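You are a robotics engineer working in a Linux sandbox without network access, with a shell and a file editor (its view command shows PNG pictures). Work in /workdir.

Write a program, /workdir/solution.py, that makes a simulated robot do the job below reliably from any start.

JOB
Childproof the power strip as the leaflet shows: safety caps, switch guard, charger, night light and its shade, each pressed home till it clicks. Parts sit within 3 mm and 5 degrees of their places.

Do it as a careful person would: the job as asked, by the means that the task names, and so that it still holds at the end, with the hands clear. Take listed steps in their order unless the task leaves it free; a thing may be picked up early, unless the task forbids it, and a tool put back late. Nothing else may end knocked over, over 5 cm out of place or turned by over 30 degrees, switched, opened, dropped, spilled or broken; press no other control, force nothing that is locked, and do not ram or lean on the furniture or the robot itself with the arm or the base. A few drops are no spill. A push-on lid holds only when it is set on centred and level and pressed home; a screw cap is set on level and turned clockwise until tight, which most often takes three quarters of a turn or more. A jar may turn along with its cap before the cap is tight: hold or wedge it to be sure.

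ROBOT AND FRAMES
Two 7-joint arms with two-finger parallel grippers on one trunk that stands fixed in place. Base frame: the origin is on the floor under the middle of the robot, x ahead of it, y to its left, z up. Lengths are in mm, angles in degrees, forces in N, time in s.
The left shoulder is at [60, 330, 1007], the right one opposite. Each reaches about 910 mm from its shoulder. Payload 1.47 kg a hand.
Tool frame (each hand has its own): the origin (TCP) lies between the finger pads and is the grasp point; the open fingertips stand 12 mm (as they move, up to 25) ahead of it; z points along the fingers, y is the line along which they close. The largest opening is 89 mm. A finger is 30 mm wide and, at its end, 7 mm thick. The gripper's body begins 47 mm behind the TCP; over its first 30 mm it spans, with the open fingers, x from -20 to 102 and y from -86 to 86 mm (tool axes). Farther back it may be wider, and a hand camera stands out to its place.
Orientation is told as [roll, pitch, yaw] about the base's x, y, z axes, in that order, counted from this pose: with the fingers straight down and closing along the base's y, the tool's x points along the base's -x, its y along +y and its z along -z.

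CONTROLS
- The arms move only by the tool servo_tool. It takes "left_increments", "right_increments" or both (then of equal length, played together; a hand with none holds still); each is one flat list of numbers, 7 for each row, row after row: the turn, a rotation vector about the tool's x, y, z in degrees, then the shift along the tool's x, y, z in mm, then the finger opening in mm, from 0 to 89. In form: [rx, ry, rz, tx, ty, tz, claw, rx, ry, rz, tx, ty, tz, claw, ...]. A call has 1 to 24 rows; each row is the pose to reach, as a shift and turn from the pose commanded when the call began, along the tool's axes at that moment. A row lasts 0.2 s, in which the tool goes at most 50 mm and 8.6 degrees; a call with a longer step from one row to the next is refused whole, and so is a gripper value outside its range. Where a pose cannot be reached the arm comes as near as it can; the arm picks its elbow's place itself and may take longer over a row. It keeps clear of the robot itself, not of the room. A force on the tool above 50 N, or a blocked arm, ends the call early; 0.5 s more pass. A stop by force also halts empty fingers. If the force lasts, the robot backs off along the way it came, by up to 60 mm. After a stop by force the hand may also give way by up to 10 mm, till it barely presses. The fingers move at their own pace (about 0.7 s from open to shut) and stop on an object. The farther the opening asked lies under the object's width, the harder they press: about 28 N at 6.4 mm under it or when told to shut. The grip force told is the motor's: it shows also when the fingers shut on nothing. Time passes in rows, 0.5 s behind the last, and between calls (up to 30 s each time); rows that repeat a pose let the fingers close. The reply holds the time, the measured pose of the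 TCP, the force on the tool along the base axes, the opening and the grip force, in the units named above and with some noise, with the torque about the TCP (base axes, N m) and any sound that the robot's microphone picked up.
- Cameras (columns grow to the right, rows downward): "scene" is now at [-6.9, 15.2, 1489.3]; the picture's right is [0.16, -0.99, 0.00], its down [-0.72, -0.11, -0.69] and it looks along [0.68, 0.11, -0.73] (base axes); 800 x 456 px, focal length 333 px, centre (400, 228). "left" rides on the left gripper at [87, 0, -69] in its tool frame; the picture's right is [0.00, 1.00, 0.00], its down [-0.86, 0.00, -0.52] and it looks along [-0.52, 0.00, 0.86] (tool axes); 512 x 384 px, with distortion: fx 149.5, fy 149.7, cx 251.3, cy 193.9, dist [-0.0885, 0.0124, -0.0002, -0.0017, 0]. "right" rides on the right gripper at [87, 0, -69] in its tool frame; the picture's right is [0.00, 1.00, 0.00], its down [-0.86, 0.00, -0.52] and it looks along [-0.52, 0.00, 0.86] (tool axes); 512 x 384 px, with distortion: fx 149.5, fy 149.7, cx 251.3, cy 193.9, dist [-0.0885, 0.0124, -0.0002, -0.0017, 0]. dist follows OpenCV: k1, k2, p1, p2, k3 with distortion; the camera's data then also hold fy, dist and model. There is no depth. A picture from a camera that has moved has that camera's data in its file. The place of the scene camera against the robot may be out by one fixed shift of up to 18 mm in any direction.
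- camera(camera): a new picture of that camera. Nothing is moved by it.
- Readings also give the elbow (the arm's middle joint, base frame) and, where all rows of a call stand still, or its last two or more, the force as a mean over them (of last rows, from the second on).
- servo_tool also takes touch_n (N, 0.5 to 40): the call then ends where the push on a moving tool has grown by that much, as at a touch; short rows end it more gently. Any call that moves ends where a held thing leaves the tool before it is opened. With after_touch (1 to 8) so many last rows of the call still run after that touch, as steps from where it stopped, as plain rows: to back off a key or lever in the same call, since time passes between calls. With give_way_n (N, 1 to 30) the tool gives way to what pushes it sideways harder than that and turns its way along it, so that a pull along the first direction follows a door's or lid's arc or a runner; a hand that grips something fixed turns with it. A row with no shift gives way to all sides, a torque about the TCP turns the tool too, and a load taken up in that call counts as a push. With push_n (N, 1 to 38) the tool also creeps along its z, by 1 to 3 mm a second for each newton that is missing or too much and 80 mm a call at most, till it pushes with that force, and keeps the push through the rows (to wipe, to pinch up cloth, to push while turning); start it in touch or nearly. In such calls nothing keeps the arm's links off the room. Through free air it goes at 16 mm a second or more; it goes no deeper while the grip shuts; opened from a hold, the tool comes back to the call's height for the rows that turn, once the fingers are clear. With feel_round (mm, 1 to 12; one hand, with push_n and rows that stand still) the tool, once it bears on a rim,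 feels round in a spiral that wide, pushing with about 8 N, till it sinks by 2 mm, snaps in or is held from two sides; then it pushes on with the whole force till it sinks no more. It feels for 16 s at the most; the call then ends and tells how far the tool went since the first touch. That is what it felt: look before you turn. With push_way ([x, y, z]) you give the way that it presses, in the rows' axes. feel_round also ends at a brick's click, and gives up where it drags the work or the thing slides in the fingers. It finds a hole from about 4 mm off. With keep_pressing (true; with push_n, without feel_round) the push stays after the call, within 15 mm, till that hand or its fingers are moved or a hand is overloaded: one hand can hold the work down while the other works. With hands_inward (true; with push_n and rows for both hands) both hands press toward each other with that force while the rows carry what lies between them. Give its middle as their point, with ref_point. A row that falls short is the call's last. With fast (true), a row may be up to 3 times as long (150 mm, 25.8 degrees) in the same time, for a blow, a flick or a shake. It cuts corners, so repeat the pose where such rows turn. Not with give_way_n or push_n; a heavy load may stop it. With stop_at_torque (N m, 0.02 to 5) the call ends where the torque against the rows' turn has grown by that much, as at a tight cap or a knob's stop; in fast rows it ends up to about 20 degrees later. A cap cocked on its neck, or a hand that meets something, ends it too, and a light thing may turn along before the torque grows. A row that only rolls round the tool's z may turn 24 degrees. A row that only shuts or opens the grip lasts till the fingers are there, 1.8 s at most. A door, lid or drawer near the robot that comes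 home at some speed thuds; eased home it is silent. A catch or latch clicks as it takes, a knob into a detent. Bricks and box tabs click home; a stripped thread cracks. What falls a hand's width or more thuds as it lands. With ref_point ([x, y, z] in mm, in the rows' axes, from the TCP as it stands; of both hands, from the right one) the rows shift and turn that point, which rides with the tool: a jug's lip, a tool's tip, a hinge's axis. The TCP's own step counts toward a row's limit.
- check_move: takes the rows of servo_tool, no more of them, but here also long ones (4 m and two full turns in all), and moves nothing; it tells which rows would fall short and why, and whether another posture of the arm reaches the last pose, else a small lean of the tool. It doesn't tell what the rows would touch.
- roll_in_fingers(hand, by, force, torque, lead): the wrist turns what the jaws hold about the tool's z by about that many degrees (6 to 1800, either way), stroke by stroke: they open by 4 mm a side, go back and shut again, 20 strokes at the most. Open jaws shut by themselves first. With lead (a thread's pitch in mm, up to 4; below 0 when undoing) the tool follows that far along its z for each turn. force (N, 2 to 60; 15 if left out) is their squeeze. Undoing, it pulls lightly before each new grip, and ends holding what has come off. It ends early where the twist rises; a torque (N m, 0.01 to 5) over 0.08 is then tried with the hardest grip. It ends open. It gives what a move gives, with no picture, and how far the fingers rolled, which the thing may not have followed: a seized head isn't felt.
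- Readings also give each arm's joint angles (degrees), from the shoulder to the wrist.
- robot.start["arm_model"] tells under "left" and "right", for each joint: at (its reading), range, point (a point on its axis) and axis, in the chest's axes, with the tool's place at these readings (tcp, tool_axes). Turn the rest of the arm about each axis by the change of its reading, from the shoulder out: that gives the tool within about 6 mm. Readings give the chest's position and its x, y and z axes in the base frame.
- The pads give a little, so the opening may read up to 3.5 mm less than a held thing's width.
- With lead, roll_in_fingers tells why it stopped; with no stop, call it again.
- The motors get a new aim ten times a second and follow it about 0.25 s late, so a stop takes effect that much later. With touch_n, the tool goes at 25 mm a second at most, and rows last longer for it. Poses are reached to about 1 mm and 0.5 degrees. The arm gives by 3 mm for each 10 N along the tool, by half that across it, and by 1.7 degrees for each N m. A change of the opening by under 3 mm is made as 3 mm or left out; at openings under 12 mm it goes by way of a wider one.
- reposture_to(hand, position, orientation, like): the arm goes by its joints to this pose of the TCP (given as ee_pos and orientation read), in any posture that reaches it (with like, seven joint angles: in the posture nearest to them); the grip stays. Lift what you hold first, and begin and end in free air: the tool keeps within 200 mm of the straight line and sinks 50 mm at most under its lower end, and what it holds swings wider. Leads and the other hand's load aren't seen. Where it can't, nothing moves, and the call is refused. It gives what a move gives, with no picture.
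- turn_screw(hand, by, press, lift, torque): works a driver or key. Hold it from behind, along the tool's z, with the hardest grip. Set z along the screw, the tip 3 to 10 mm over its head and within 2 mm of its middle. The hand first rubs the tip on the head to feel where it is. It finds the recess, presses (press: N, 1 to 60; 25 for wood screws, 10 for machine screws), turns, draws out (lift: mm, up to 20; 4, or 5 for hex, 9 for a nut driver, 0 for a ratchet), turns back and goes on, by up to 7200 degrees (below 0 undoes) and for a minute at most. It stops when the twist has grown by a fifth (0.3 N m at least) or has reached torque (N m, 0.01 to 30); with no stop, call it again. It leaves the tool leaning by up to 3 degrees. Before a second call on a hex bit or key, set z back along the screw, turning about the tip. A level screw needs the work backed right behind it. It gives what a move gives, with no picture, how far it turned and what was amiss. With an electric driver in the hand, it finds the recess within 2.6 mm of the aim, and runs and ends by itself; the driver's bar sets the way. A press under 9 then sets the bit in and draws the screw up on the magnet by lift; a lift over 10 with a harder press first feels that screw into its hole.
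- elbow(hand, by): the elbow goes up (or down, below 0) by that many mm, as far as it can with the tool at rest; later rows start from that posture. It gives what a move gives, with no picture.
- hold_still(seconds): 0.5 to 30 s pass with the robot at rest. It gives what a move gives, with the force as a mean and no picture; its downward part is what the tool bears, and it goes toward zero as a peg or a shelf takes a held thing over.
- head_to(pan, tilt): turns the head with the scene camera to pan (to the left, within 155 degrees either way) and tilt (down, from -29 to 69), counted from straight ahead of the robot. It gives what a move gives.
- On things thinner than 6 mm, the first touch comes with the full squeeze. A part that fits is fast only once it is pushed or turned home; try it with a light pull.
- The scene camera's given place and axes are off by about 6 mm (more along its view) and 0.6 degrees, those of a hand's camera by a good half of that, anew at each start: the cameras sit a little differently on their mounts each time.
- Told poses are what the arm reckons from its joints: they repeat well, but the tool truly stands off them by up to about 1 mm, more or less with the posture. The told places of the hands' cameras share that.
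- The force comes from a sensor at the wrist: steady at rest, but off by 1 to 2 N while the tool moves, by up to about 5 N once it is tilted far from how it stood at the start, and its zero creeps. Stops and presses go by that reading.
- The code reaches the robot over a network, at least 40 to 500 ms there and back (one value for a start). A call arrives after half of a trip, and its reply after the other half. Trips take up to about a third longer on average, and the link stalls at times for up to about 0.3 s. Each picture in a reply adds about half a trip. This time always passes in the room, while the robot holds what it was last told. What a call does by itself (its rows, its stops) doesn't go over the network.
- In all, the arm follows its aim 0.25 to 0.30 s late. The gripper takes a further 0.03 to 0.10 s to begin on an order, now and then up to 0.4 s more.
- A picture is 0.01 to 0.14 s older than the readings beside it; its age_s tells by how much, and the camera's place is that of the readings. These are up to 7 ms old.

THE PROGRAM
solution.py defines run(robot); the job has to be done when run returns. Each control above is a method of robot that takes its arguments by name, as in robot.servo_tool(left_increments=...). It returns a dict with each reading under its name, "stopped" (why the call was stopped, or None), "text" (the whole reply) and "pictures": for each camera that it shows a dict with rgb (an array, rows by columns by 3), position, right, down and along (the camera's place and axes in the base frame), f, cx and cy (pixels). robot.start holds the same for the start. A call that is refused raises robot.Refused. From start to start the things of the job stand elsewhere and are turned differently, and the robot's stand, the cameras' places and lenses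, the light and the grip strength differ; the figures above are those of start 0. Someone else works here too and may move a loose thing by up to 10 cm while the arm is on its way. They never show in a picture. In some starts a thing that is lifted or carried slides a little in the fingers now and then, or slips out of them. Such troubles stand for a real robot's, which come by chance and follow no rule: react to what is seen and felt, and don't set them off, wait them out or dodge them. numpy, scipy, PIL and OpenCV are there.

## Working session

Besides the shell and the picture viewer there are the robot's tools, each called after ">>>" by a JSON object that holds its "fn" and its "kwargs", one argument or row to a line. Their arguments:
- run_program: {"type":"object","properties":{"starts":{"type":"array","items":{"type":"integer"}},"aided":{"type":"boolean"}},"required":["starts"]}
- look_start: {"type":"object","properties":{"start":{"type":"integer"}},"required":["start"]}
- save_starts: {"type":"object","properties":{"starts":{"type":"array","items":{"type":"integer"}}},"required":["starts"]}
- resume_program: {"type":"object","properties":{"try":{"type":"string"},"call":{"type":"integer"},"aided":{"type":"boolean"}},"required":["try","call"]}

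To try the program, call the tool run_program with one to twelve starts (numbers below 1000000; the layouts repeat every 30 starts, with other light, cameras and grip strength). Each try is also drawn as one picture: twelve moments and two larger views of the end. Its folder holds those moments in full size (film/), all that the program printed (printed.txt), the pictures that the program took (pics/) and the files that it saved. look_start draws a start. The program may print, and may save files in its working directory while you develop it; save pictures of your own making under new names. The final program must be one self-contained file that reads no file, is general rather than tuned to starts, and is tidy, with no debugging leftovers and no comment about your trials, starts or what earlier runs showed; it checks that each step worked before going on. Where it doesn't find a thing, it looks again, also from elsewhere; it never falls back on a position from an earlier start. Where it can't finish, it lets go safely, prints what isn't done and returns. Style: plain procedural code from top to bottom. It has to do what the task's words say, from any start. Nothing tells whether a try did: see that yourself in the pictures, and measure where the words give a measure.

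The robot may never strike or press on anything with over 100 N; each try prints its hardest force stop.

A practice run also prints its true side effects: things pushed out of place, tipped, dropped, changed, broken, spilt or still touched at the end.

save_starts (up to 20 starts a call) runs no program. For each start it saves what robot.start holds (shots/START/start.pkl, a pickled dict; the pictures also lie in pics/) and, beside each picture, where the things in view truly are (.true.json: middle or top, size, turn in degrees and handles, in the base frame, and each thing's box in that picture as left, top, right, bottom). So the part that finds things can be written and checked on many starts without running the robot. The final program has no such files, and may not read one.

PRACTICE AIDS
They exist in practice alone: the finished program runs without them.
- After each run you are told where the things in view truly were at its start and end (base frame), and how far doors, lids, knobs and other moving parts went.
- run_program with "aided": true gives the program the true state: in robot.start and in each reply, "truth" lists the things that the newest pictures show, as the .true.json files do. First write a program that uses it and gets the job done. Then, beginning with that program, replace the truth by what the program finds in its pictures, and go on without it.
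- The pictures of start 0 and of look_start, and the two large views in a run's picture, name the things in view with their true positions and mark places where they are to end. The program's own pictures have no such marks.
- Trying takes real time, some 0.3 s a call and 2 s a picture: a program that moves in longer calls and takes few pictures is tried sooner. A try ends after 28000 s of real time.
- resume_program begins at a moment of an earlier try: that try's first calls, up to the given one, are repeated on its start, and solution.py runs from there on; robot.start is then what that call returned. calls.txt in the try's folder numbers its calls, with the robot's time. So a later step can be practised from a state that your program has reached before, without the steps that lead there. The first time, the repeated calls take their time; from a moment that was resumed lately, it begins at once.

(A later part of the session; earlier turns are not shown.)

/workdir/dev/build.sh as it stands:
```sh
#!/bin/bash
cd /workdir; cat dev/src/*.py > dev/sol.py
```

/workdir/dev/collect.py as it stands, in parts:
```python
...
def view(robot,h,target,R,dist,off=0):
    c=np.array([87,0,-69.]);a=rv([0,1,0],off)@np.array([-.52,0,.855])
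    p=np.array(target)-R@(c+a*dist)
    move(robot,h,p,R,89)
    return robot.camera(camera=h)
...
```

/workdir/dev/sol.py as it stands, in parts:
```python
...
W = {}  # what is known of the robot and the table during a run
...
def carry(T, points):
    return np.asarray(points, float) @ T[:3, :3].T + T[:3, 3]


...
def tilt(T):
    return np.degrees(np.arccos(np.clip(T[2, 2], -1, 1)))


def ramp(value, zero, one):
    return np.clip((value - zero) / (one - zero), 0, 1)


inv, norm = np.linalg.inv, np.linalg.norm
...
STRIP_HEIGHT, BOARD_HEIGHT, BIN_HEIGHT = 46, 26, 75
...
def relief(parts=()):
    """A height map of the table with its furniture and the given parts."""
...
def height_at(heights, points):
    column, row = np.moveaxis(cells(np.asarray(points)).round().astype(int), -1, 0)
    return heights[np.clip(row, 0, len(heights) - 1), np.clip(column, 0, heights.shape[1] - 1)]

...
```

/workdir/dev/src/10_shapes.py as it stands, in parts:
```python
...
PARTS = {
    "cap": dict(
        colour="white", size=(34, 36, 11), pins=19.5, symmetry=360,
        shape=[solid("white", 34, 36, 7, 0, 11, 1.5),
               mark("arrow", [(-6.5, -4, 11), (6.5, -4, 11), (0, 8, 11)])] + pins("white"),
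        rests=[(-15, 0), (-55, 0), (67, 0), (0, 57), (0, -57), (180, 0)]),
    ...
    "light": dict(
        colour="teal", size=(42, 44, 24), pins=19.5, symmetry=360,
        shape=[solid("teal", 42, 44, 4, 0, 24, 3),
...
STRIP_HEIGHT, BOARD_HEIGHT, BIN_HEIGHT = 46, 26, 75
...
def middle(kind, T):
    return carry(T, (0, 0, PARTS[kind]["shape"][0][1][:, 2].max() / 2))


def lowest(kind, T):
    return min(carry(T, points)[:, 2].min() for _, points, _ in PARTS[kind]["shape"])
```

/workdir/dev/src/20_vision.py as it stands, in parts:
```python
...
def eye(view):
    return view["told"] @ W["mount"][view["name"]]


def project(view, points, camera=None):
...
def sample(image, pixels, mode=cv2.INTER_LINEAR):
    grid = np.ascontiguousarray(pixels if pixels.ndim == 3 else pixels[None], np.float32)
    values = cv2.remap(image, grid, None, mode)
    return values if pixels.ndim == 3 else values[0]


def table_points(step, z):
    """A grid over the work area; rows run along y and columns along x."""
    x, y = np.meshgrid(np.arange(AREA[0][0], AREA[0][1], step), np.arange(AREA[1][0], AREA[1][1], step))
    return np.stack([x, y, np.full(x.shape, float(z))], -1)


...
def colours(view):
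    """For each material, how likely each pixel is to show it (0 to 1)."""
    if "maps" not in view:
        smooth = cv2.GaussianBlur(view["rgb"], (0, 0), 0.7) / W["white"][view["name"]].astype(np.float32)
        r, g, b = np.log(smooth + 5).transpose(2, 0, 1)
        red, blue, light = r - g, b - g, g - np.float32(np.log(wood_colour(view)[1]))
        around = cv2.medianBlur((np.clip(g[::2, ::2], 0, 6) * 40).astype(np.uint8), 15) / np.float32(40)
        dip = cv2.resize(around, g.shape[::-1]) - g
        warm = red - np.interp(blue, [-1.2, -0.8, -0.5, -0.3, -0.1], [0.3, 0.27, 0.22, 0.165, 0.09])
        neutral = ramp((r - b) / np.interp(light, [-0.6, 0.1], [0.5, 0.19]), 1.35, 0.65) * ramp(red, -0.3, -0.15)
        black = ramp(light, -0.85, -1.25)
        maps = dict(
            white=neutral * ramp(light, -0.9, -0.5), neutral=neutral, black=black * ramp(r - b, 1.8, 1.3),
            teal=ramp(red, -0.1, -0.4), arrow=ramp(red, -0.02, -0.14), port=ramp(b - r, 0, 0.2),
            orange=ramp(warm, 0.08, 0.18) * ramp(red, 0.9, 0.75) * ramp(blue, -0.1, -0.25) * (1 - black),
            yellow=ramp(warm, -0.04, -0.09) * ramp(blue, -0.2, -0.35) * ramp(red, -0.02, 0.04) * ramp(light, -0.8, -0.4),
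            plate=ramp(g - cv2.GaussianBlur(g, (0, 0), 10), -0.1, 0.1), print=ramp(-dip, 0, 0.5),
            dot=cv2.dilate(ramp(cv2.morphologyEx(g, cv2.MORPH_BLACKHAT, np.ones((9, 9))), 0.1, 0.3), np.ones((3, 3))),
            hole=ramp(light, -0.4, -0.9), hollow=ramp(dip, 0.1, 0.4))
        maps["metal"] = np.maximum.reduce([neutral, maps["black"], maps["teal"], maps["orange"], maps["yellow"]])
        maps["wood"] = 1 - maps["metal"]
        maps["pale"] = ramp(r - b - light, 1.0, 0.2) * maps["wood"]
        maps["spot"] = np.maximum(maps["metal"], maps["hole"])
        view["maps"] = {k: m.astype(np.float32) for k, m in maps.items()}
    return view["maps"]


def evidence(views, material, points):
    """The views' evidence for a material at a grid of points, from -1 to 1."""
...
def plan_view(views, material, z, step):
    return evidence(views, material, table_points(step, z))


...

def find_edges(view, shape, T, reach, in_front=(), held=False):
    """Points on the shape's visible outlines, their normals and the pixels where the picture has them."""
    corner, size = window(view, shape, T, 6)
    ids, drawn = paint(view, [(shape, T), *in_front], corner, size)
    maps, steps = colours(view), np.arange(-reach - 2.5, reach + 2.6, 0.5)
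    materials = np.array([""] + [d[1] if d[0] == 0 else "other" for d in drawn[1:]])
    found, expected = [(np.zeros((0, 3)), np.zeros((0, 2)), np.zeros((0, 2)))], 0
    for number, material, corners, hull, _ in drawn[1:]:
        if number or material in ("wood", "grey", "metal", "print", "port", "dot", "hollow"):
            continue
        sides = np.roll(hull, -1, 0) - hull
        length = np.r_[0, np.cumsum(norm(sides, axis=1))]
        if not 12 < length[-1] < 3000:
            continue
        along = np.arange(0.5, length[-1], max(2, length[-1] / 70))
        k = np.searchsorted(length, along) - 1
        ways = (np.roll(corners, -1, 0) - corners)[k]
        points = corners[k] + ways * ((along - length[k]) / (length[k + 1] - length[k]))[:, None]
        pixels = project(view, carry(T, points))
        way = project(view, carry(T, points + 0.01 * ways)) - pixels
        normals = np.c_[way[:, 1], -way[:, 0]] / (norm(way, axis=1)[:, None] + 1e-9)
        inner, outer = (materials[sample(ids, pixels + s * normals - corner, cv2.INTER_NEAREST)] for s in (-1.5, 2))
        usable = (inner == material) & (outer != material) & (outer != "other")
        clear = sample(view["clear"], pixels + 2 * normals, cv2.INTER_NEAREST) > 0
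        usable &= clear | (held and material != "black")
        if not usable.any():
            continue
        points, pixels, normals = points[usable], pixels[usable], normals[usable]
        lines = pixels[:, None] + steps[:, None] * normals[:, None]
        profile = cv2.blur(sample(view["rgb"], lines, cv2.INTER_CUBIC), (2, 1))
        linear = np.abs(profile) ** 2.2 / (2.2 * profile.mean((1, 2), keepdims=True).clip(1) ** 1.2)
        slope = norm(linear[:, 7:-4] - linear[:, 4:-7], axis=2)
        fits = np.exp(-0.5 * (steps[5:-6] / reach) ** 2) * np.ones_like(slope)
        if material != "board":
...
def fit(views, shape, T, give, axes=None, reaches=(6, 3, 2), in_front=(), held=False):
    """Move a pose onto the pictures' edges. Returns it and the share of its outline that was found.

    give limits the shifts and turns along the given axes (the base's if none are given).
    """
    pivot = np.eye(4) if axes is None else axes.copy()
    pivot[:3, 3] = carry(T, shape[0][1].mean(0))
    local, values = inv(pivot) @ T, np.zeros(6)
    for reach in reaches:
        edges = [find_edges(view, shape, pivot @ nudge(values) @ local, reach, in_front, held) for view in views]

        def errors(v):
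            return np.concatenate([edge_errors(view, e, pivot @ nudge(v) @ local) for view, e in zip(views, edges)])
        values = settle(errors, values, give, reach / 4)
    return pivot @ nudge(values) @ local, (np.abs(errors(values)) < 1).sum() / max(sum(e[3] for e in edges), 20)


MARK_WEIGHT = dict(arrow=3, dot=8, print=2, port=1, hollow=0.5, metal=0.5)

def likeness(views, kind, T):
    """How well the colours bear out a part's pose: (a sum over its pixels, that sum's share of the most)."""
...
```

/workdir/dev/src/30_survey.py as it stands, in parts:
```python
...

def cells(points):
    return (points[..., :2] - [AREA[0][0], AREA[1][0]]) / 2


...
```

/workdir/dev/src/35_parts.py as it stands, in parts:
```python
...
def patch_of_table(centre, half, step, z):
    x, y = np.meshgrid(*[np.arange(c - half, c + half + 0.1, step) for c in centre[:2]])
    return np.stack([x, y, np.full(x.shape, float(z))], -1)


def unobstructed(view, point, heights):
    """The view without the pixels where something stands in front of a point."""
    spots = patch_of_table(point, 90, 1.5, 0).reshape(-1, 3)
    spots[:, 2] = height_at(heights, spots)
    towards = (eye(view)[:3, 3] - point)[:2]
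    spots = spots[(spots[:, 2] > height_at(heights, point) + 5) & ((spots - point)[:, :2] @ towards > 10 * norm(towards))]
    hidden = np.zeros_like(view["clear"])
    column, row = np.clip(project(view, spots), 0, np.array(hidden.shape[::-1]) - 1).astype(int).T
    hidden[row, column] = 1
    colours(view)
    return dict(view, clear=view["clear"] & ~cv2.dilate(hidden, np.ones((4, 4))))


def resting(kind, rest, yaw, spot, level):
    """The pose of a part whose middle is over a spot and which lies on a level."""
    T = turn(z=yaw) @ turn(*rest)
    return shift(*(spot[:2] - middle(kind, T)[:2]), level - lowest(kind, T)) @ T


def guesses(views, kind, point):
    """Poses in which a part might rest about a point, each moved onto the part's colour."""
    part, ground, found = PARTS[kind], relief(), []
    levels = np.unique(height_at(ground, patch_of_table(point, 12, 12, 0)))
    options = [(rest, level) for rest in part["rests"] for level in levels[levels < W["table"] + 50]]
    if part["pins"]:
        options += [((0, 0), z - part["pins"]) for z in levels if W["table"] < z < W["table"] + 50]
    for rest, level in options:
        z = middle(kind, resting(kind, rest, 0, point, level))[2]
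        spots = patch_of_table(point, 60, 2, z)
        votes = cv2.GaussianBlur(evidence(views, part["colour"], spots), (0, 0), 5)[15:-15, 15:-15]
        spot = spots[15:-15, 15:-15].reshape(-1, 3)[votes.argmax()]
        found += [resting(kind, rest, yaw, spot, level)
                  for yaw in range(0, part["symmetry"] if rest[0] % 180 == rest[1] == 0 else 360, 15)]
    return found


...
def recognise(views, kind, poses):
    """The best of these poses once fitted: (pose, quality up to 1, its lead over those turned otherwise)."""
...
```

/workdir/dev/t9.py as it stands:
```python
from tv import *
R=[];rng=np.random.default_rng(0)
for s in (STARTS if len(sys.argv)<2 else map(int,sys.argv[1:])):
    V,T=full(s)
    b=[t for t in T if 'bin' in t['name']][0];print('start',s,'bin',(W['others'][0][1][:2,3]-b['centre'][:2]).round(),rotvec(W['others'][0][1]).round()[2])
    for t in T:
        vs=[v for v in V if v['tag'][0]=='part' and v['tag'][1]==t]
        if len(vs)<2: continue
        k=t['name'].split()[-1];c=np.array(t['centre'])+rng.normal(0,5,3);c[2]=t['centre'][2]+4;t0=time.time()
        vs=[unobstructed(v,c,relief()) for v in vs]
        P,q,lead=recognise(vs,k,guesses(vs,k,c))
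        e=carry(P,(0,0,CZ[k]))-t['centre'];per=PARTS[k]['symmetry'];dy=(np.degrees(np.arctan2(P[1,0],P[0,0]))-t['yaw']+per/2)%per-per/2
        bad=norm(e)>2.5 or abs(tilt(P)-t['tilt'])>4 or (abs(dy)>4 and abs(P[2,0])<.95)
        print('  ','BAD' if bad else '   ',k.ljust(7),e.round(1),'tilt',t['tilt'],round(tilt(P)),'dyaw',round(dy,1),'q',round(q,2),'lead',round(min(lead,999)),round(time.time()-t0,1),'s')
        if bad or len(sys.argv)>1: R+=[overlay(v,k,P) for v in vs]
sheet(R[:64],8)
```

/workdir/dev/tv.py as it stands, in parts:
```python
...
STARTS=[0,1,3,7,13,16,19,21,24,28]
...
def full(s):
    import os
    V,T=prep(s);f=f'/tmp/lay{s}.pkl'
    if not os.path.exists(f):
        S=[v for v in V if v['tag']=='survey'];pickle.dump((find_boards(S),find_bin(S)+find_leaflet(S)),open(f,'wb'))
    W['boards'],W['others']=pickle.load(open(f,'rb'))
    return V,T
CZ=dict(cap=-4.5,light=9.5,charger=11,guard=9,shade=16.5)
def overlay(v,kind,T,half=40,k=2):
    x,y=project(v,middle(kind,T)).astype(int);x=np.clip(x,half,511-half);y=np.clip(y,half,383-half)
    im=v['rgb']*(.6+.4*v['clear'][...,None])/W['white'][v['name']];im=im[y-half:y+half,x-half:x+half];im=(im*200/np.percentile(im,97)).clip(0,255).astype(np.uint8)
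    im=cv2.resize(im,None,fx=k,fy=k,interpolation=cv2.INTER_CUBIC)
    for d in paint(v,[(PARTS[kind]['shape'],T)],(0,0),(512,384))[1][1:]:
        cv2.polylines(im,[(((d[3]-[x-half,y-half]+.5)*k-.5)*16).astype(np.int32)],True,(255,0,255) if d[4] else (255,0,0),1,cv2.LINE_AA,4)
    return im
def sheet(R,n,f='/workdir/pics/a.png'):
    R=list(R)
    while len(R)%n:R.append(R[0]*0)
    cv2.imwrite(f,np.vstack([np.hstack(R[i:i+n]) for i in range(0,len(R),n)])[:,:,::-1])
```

View /workdir/pics/a.png

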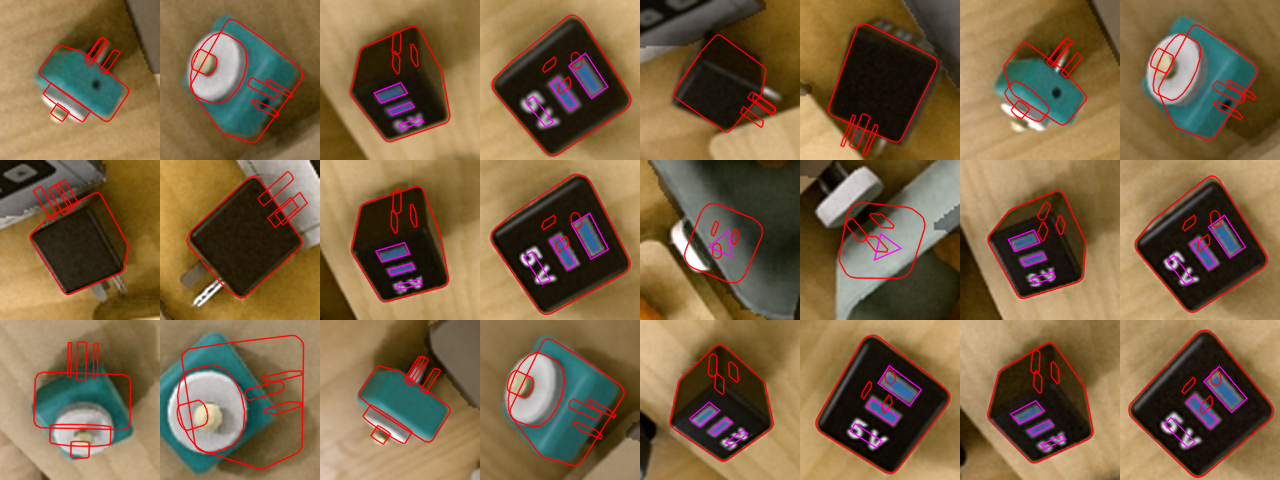

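```bash
cd /workdir/dev; python3 - <<'E'
s=open('src/20_vision.py').read()
s=s.replace("print=ramp(-dip, 0, 0.5),","\n            print=cv2.dilate(ramp(cv2.morphologyEx(g, cv2.MORPH_TOPHAT, np.ones((7, 7))), 0.3, 0.7), np.ones((3, 3))),")
s=s.replace('''        maps["metal"] = np.max''','''        maps["print"] *= 1 - cv2.dilate(maps["port"], np.ones((5, 5)))
        maps["lamp"] = np.maximum(maps["teal"], maps["white"] * cv2.dilate(maps["teal"], np.ones((25, 25))))
        maps["metal"] = np.max''').replace("port=ramp(b - r, 0, 0.2)","port=ramp(b - r, 0.05, 0.25)")
open('src/20_vision.py','w').write(s)
s=open('src/10_shapes.py').read()
s=s.replace('colour="teal"','colour="lamp"')
open('src/10_shapes.py','w').write(s)
s=open('src/35_parts.py').read()
a=s.index('def unobstructed');b=s.index('def resting')
s=s[:a]+'''def focus(view, point):
    """A view for a part at a point: what hides it is left out, and what looks like it doesn't count."""
    def covered(spots):
        mask = np.zeros_like(view["clear"])
        column, row = np.clip(project(view, spots), 0, np.array(mask.shape[::-1]) - 1).astype(int).T
        mask[row, column] = 1
        return cv2.dilate(mask, np.ones((4, 4)))

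    spots = patch_of_table(point, 110, 1.5, 0).reshape(-1, 3)
    spots[:, 2], level = height_at(W["ground"], spots), height_at(W["ground"], point)
    towards = (eye(view)[:3, 3] - point)[:2]
    in_front = (spots[:, 2] > level + 5) & ((spots - point)[:, :2] @ towards > 10 * norm(towards))
    rise = spots[:, 2] - W["table"]
    tall = spots[(rise > 1) & (abs(rise - BOARD_HEIGHT) > 0.5) & (spots[:, 2] > level + 1)]
    busy = covered(np.vstack([tall - share * (tall[:, 2:] - level) * [0, 0, 1] for share in (0, 0.3, 0.6, 1)]))
    maps = dict(colours(view))
    for material in ("white", "black", "metal"):
        maps[material] = np.minimum(maps[material], 1 - np.float32(0.5) * busy)
    return dict(view, maps=maps, clear=view["clear"] & ~covered(spots[in_front]))


'''+s[b:]
s=s.replace("part, ground, found = PARTS[kind], relief(), []","part, found = PARTS[kind], []").replace("height_at(ground,",'height_at(W["ground"],')
open('src/35_parts.py','w').write(s)
E
sed -i 's/unobstructed(v,c,relief())/focus(v,c)/' t9.py; sed -i "s/    W\['boards'\],W\['others'\]=pickle.load(open(f,'rb'))/&;W['ground']=relief()/" tv.py
bash build.sh; cat > t12.py <<'E'
from tv import *
V,T=full(3);t=[t for t in T if 'light'==t['name'][-5:]][0];print(t)
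vs=[v for v in V if v['tag'][0]=='part' and v['tag'][1]==t];c=np.array(t['centre']);k='light';R=[]
for rest in((-46,0),(46,0)):
    P=resting(k,rest,t['yaw'],c,740);P,sh=fit(vs,PARTS[k]['shape'],P,(8,8,8,5,5,5));print(rest,sh,likeness(vs,k,P),tilt(P),carry(P,(0,0,9.5)),lowest(k,P))
    R+=[overlay(v,k,P,36,3) for v in vs]
for v in vs:
    x,y=project(v,c).astype(int);R.append(cv2.resize((colours(v)['dot']*255).astype(np.uint8)[y-36:y+36,x-36:x+36,None].repeat(3,2),None,fx=3,fy=3))
sheet(R,6);print(PARTS[k]['shape'][1])
E
python3 t12.py | cut -c1-200 | head -12
```

```text
{'name': 'plug-in night light', 'centre': [579.0, 423.0, 762.0], 'size': [42.0, 44.0, 59.0], 'yaw': 19.0, 'tilt': 46, 'foot_top_z': [726.0, 799.0]}
(-46, 0) 0.7823834196891192 (np.float32(2972.1428), np.float32(0.85357344)) 47.42325093915225 [579.22 422.72 761.99] 739.4215870687012
(46, 0) 0.22705314009661837 (np.float32(-1573.7471), np.float32(-0.38983083)) 48.0162985839383 [578.34 425.37 773.22] 746.1079894478894
('dot', array([[  2.5 , -22.  ,  12.  ],
       [  2.31, -22.  ,  12.96],
       [  1.77, -22.  ,  13.77],
       [  0.96, -22.  ,  14.31],
       [  0.  , -22.  ,  14.5 ],
       [  0.  , -22.  ,  14.5 ],
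       [ -0.96, -22.  ,  14.31],
       [ -1.77, -22.  ,  13.77],
       [ -2.31, -22.  ,  12.96],
```

View /workdir/pics/a.png

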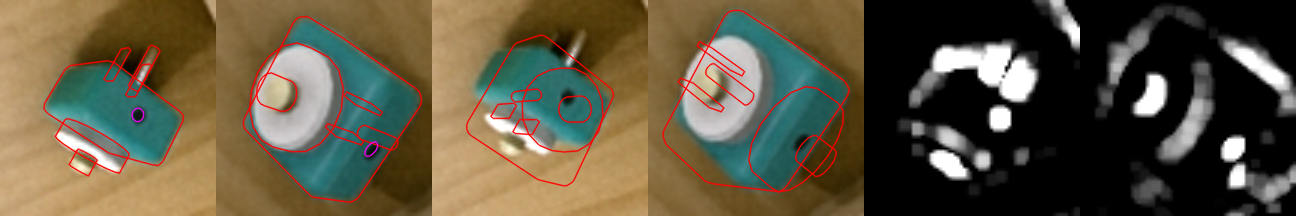

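```bash
cd /workdir/dev; python3 t9.py > /tmp/o.txt; awk '/BAD/ || /start/ || $(NF-4)<0.6 || $(NF-2)<40' /tmp/o.txt
```

```text
start 0 bin [1. 1.] -0.0
       charger [-0.3  0.3  0.6] tilt 90 90 dyaw -4.3 q 0.71 lead 18 0.3 s
start 1 bin [2. 1.] 0.0
       charger [0.5 0.  0.2] tilt 0 0 dyaw 0.3 q 0.55 lead 999 0.3 s
       light   [-0.1  1.  -0.1] tilt 90 90 dyaw 0.6 q 0.75 lead 24 0.5 s
start 3 bin [-0. -1.] -0.0
       cap     [-0.2 -0.5  0. ] tilt 57 57 dyaw -0.5 q 0.63 lead 4 0.4 s
   BAD charger [-4.4  0.2 -3.9] tilt 77 90 dyaw 123.7 q 0.59 lead 3 0.3 s
start 7 bin [ 0. -0.] -180.0
   BAD charger [19.6  1.8  0.1] tilt 90 90 dyaw 139.6 q 0.67 lead 4 0.3 s
start 13 bin [ 0. -1.] 0.0
start 16 bin [ 1. -1.] -0.0
       light   [ 0.6 -0.8 -0.2] tilt 0 0 dyaw -0.0 q 0.81 lead 0 0.6 s
start 19 bin [1. 0.] 0.0
       cap     [ 0.2 -0.1 -0.2] tilt 57 57 dyaw -1.0 q 0.51 lead 3 0.4 s
   BAD light   [ 0.5  0.2 -0.3] tilt 48 48 dyaw -178.8 q 0.76 lead 8 0.6 s
start 21 bin [ 3. -1.] 1.0
       cap     [ 0.2  0.4 -0.1] tilt 57 57 dyaw 0.7 q 0.58 lead 147 0.4 s
start 24 bin [1. 1.] 0.0
   BAD light   [-0.1 -0.1 -0.7] tilt 135 130 dyaw -2.0 q 0.79 lead 74 0.6 s
start 28 bin [-1. -0.] -0.0
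       charger [-0.7 -1.  -0.1] tilt 90 90 dyaw 12.1 q 0.64 lead 2 0.3 s
```

View /workdir/pics/a.png

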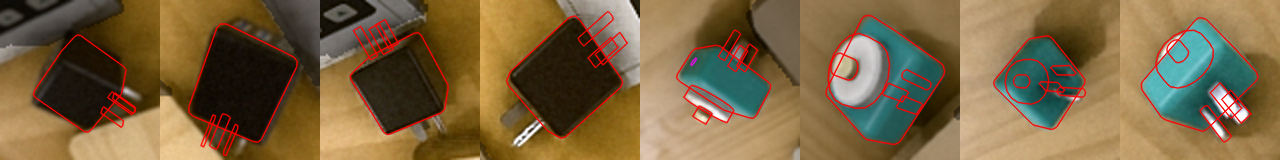

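```bash
cd /workdir/dev
python3 - <<'E'
s=open('src/20_vision.py').read()
s=s.replace('''        maps["pale"] =''','''        sharp = [abs(m - cv2.medianBlur((m.clip(0, 6) * 40).astype(np.uint8), 15) / np.float32(40)) for m in (g, r - b)]
        maps["pin"] = np.maximum(maps["metal"], ramp(np.maximum(*sharp), 0.08, 0.25))
        maps["pale"] =''')
s=s.replace('''("wood", "grey", "metal", "print"''','''("wood", "grey", "pin", "print"''').replace("metal=0.5)","pin=1)")
s=s.replace("def find_edges(view, shape, T, reach, in_front=(), held=False):","def find_edges(view, shape, T, reach, in_front=()):")
s=s.replace('''        clear = sample(view["clear"], pixels + 2 * normals, cv2.INTER_NEAREST) > 0
        usable &= clear | (held and material != "black")
''','''        usable &= sample(view["clear"], pixels + 2 * normals, cv2.INTER_NEAREST) > 0
''').replace(", in_front=(), held=False):",", in_front=()):").replace("reach, in_front, held)","reach, in_front)")
open('src/20_vision.py','w').write(s)
s=open('src/10_shapes.py').read()
s=s.replace('"metal"','"pin"')
open('src/10_shapes.py','w').write(s)
s=open('src/35_parts.py').read()
s=s.replace('("white", "black", "metal")','("white", "black", "pin")')
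s+='''

def nearest(views, point, count):
    """The views nearest to a point that show it."""
    seeing = [view for view in views if sample(view["clear"], project(view, point[None]), cv2.INTER_NEAREST)[0]]
    return sorted(seeing, key=lambda view: norm(eye(view)[:3, 3] - point))[:count]


def table_mask(views):
    wood = cv2.morphologyEx((plan_view(views, "wood", W["table"], 4) > 0.3).astype(np.uint8), cv2.MORPH_OPEN,
                            np.ones((9, 9)))
    _, pieces, sizes, _ = cv2.connectedComponentsWithStats(wood)
    top = np.zeros_like(wood)
    cv2.fillConvexPoly(top, cv2.convexHull(cv2.findNonZero(np.uint8(pieces == 1 + sizes[1:, 4].argmax()))), 1)
    return cv2.dilate(top, np.ones((5, 5)))


def find_parts(views, kind, count):
    """The likeliest loose parts of a kind in wide views."""
    points, votes = table_points(4, 0), -1
    ground = height_at(W["ground"], points)
    for rise in (6, 19):
        points[..., 2] = ground + rise
        votes = np.maximum(votes, cv2.GaussianBlur(evidence(views, PARTS[kind]["colour"], points), (0, 0), 2))
    votes[(W["top"] == 0) | (ground > W["table"] + 60)] = -1
    votes -= 0.6 * (cv2.dilate(ground, np.ones((3, 3))) > W["table"] + 30)
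    for part in W["parts"]:
        votes[norm((points - middle(part["kind"], part["pose"]))[..., :2], axis=2) < 24] = -1
    found = []
    while len(found) < 2 * count + 3 and votes.max() > -0.4:
        point = points.reshape(-1, 3)[votes.argmax()]
        votes[norm((points - point)[..., :2], axis=2) < 32] = -1
        near = [focus(view, point) for view in nearest(views, point, 4)]
        if near:
            T, quality, _ = recognise(near, kind, guesses(near, kind, point))
            found.append(dict(kind=kind, pose=T, quality=quality))
    parts = []
    for part in sorted(found, key=lambda part: -part["quality"]):
        if part["quality"] > 0.2 and all(norm(part["pose"][:3, 3] - p["pose"][:3, 3]) > 25 for p in parts):
            parts.append(part)
    return parts[:count]
'''
open('src/35_parts.py','w').write(s)
E
bash build.sh; cat > t13.py <<'E'
from tv import *
for s in STARTS:
    V,T=full(s);S=[v for v in V if v['tag'] in('survey','cal')];W['top']=table_mask([v for v in V if v['tag']=='survey']);W['parts']=[];t0=time.time();o=[]
    for k,n in(('guard',1),('shade',1),('light',1),('charger',1),('cap',4)):
        P=find_parts(S,k,n+1);W['parts']+=P[:n]
        for p in P:
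            c=carry(p['pose'],(0,0,CZ[k]));t=min([t for t in T if t['name'].endswith(k)],key=lambda t:norm(c-t['centre']));e=norm(c-t['centre'])
            o.append('%s %.2f%s'%(k[:3],p['quality'],'' if e<3 else ' e%d'%e if e<30 else ' FALSE@%d,%d'%tuple(c[:2])))
    print(s,round(time.time()-t0),'s',' | '.join(o))
E
python3 t13.py;python3 t9.py > /tmp/o.txt; awk '/BAD/ || /^ / && ($(NF-4)<0.6 || $(NF-2)<40)' /tmp/o.txt
```

```text
0 35 s gua 0.90 | gua 0.22 FALSE@565,-523 | sha 0.89 | lig 0.74 | cha 0.37 | cap 0.81 | cap 0.73 | cap 0.61 | cap 0.21 FALSE@948,238
1 32 s gua 0.85 | gua 0.40 FALSE@474,-419 | sha 0.89 | lig 0.76 | cap 0.89 | cap 0.81 | cap 0.77
3 23 s gua 0.88 | gua 0.32 FALSE@429,-577 | sha 0.91 | lig 0.78 | cha 0.52 | cap 0.81 | cap 0.77 | cap 0.31 FALSE@1002,310 | cap 0.28 FALSE@841,-49 | cap 0.25 FALSE@962,288
7 28 s gua 0.86 | gua 0.51 FALSE@430,-437 | sha 0.93 | lig 0.83 | cha 0.64 | cap 0.80 | cap 0.80 | cap 0.32 FALSE@943,361 | cap 0.25 FALSE@827,203 | cap 0.22 FALSE@436,506
13 28 s gua 0.81 | gua 0.44 FALSE@426,-432 | sha 0.93 | lig 0.62 e4 | cha 0.26 e19 | cap 0.79 | cap 0.67 | cap 0.27 FALSE@847,56 | cap 0.27 FALSE@936,345
16 39 s gua 0.87 | gua 0.43 FALSE@475,-209 | sha 0.93 | lig 0.80 | cha 0.29 e19 | cap 0.87 | cap 0.83 | cap 0.31 FALSE@945,229
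19 37 s gua 0.85 | gua 0.48 FALSE@437,-544 | sha 0.91 | sha 0.21 FALSE@998,-375 | lig 0.80 | cha 0.44 | cap 0.82 | cap 0.26 FALSE@844,-220 | cap 0.24 FALSE@823,35 | cap 0.23 FALSE@828,-20
21 25 s gua 0.86 | gua 0.39 FALSE@435,-174 | sha 0.96 | lig 0.80 | cha 0.34 | cap 0.25 FALSE@423,311 | cap 0.23 FALSE@962,83 | cap 0.22 FALSE@1034,-495
24 28 s gua 0.83 | gua 0.45 FALSE@424,-519 | sha 0.94 | lig 0.78 | cha 0.29 | cha 0.24 FALSE@425,65 | cap 0.75 | cap 0.71 | cap 0.30 FALSE@424,534 | cap 0.21 FALSE@832,213
28 31 s gua 0.89 | gua 0.30 FALSE@429,-586 | sha 0.94 | lig 0.69 | cha 0.77 | cap 0.75 | cap 0.35 FALSE@867,40 | cap 0.24 FALSE@863,217 | cap 0.23 FALSE@872,-5 | cap 0.21 FALSE@425,637
       charger [-0.3  0.3  0.6] tilt 90 90 dyaw -4.3 q 0.77 lead 33 0.4 s
       charger [0.5 0.  0.2] tilt 0 0 dyaw 0.3 q 0.55 lead 999 0.5 s
       cap     [-0.2 -0.5  0. ] tilt 57 57 dyaw -0.5 q 0.63 lead 4 0.5 s
   BAD charger [-5.1 -0.  -5.2] tilt 77 90 dyaw 34.7 q 0.58 lead 9 0.4 s
       charger [-0.3 -0.5  0.1] tilt 90 90 dyaw -40.2 q 0.72 lead 37 0.4 s
       light   [ 0.6 -0.8 -0.2] tilt 0 0 dyaw -0.0 q 0.83 lead 0 0.7 s
       cap     [ 0.2 -0.1 -0.2] tilt 57 57 dyaw -1.0 q 0.51 lead 3 0.5 s
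   BAD light   [ 0.5  0.2 -0.3] tilt 48 48 dyaw -178.8 q 0.77 lead 3 0.7 s
       cap     [ 0.2  0.4 -0.1] tilt 57 57 dyaw 0.7 q 0.58 lead 147 0.4 s
       charger [-0.7 -1.  -0.1] tilt 90 90 dyaw -167.9 q 0.7 lead 3 0.4 s
```

```bash
cd /workdir/dev; python3 - <<'E'
s=open('src/35_parts.py').read()
a=s.index('def focus');b=s.index('def resting')
s=s[:a]+'''def backdrop(view):
    """For each pixel, the point of the table or its furniture that would show there."""
    if "backdrop" not in view:
        camera, (fx, fy), (cx, cy) = eye(view), view["focal"], view["centre"]
        pixels = np.dstack(np.meshgrid(np.arange(0.5, 512, 2), np.arange(0.5, 384, 2)))
        flat = cv2.undistortPoints(pixels.reshape(-1, 1, 2), np.array([[fx, 0, cx], [0, fy, cy], [0, 0, 1]]),
                                   np.array(view["dist"], float)).reshape(pixels.shape)
        rays = np.dstack([flat, np.ones(flat.shape[:2])]) @ camera[:3, :3].T
        rays /= np.maximum(-rays[..., 2:], 0.05)
        hits = camera[:3, 3] + rays * (camera[2, 3] - W["table"])
        for z in W["table"] + np.array([13, BOARD_HEIGHT, 36, STRIP_HEIGHT, 60, BIN_HEIGHT, 110, 150, 190]):
            points = camera[:3, 3] + rays * max(camera[2, 3] - z, 0)
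            hits = np.where(height_at(W["ground"], points)[..., None] > z - 0.5, points, hits)
        view["backdrop"] = hits
    return view["backdrop"]


def focus(view, point=None):
    """A view in which look-alikes don't count, without the pixels where something hides the point."""
    def full_size(mask):
        return cv2.dilate(cv2.resize(mask.astype(np.uint8), (512, 384), interpolation=cv2.INTER_NEAREST), np.ones((3, 3)))

    hits, maps, clear = backdrop(view), dict(colours(view)), view["clear"]
    rise = height_at(W["ground"], hits) - W["table"]
    local = carry(inv(W["strip"]), hits)
    strip = (abs(local[..., 0]) < 120) & (abs(local[..., 1]) < 72)
    foreign = ~strip & (rise > 1) & (abs(rise - BOARD_HEIGHT) > 0.5) | (height_at(W["top"], hits) == 0)
    if point is not None:
        level, towards = height_at(W["ground"], point), (eye(view)[:3, 3] - point)[:2]
        in_front = (hits[..., 2] > level + 5) & ((hits - point)[..., :2] @ towards > 10 * norm(towards))
        clear = clear & ~full_size(in_front)
    for materials, mask in ((("white", "black", "pin"), foreign | strip), (("orange", "yellow", "lamp"), foreign)):
        ceiling = 1 - np.float32(0.5) * full_size(mask)
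        maps.update({material: np.minimum(maps[material], ceiling) for material in materials})
    return dict(view, maps=maps, clear=clear)


'''+s[b:]
a=s.index('def table_mask');b=s.index('def find_parts')
s=s[:a]+s[b:]
s=s.replace('''    points, votes = table_points(4, 0), -1
''','''    points, votes, wide = table_points(4, 0), -1, [focus(view) for view in views]
''').replace("cv2.GaussianBlur(evidence(views, PARTS","cv2.GaussianBlur(evidence(wide, PARTS")
s=s.replace('''    votes[(W["top"] == 0) | (ground > W["table"] + 60)] = -1
    votes -= 0.6 * (cv2.dilate(ground, np.ones((3, 3))) > W["table"] + 30)
''','''    votes[ground > W["table"] + 60] = -1
''').replace("len(found) < 2 * count + 3 and votes.max() > -0.4","len(found) < count + 2 and votes.max() > 0.1")
open('src/35_parts.py','w').write(s)
s=open('src/30_survey.py').read()
s=s.replace('''def cells(''','''def find_top(views):
    """Where there is table, as a map like the relief."""
    wood = np.uint8(plan_view(views, "wood", W["table"], 2) > 0.5)
    _, pieces, sizes, _ = cv2.connectedComponentsWithStats(cv2.morphologyEx(wood, cv2.MORPH_OPEN, np.ones((17, 17))))
    hull = cv2.convexHull(cv2.findNonZero(np.uint8((pieces > 0) & (sizes[pieces, 4] > 5000))))
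    return cv2.fillConvexPoly(np.zeros_like(wood), hull, 1)


def cells(''')
open('src/30_survey.py','w').write(s)
E
sed -i "s/W\['ground'\]=relief()/&;W['top']=find_top([v for v in V if v['tag']=='survey']);W['parts']=[]/" tv.py
sed -i "s/W\['top'\]=table_mask([^;]*;//" t13.py; bash build.sh; python3 t13.py; cat > t14.py <<'E'
from tv import *
R=[]
for s in(1,21,13,19):
    V,T=full(s);S=[focus(v) for v in V if v['tag'] in('survey','cal')]
    P=table_points(3,0);g=height_at(W['ground'],P);o=[height_at(W['top'],P)*1.-1+(g-740)/100]
    for c in('white','black'):
        vv=-1
        for r in(6,19):
            P[...,2]=g+r;vv=np.maximum(vv,cv2.GaussianBlur(evidence(S,c,P),(0,0),2.7))
        o.append(vv)
    R.append(np.hstack([((p.T[::-1,::-1]+1)*127).clip(0,255).astype(np.uint8) for p in o]))
cv2.imwrite('../pics/a.png',np.vstack(R))
E
python3 t14.py
```

```text
0 7 s gua 0.90 | sha 0.89 | lig 0.73 | cap 0.81 | cap 0.73 | cap 0.73 | cap 0.60
1 8 s gua 0.85 | sha 0.89 | lig 0.74 | cap 0.89 | cap 0.81 | cap 0.78
3 9 s gua 0.88 | sha 0.88 | lig 0.78 | cha 0.29 | cap 0.81 | cap 0.79 | cap 0.77 | cap 0.46
7 8 s gua 0.86 | sha 0.91 | lig 0.83 | cha 0.66 | cap 0.82 | cap 0.80 | cap 0.80 | cap 0.52
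13 9 s gua 0.81 | sha 0.93 | lig 0.77 | cha 0.26 e19 | cap 0.79 | cap 0.69 | cap 0.69
16 7 s gua 0.87 | sha 0.93 | lig 0.80 | cha 0.28 e19 | cap 0.87 | cap 0.83 | cap 0.22
19 7 s gua 0.85 | sha 0.91 | lig 0.80 | cha 0.44 | cap 0.85 | cap 0.82 | cap 0.79 | cap 0.56
21 6 s gua 0.86 | gua 0.34 FALSE@555,-779 | sha 0.96 | cha 0.34 | cap 0.76 | cap 0.57 | cap 0.48 | cap 0.48
24 8 s gua 0.83 | sha 0.91 | lig 0.78 | cha 0.29 | cap 0.75 | cap 0.75 | cap 0.71
28 7 s gua 0.89 | sha 0.91 | lig 0.69 | cha 0.77 | cap 0.84 | cap 0.81 | cap 0.75 | cap 0.50
```

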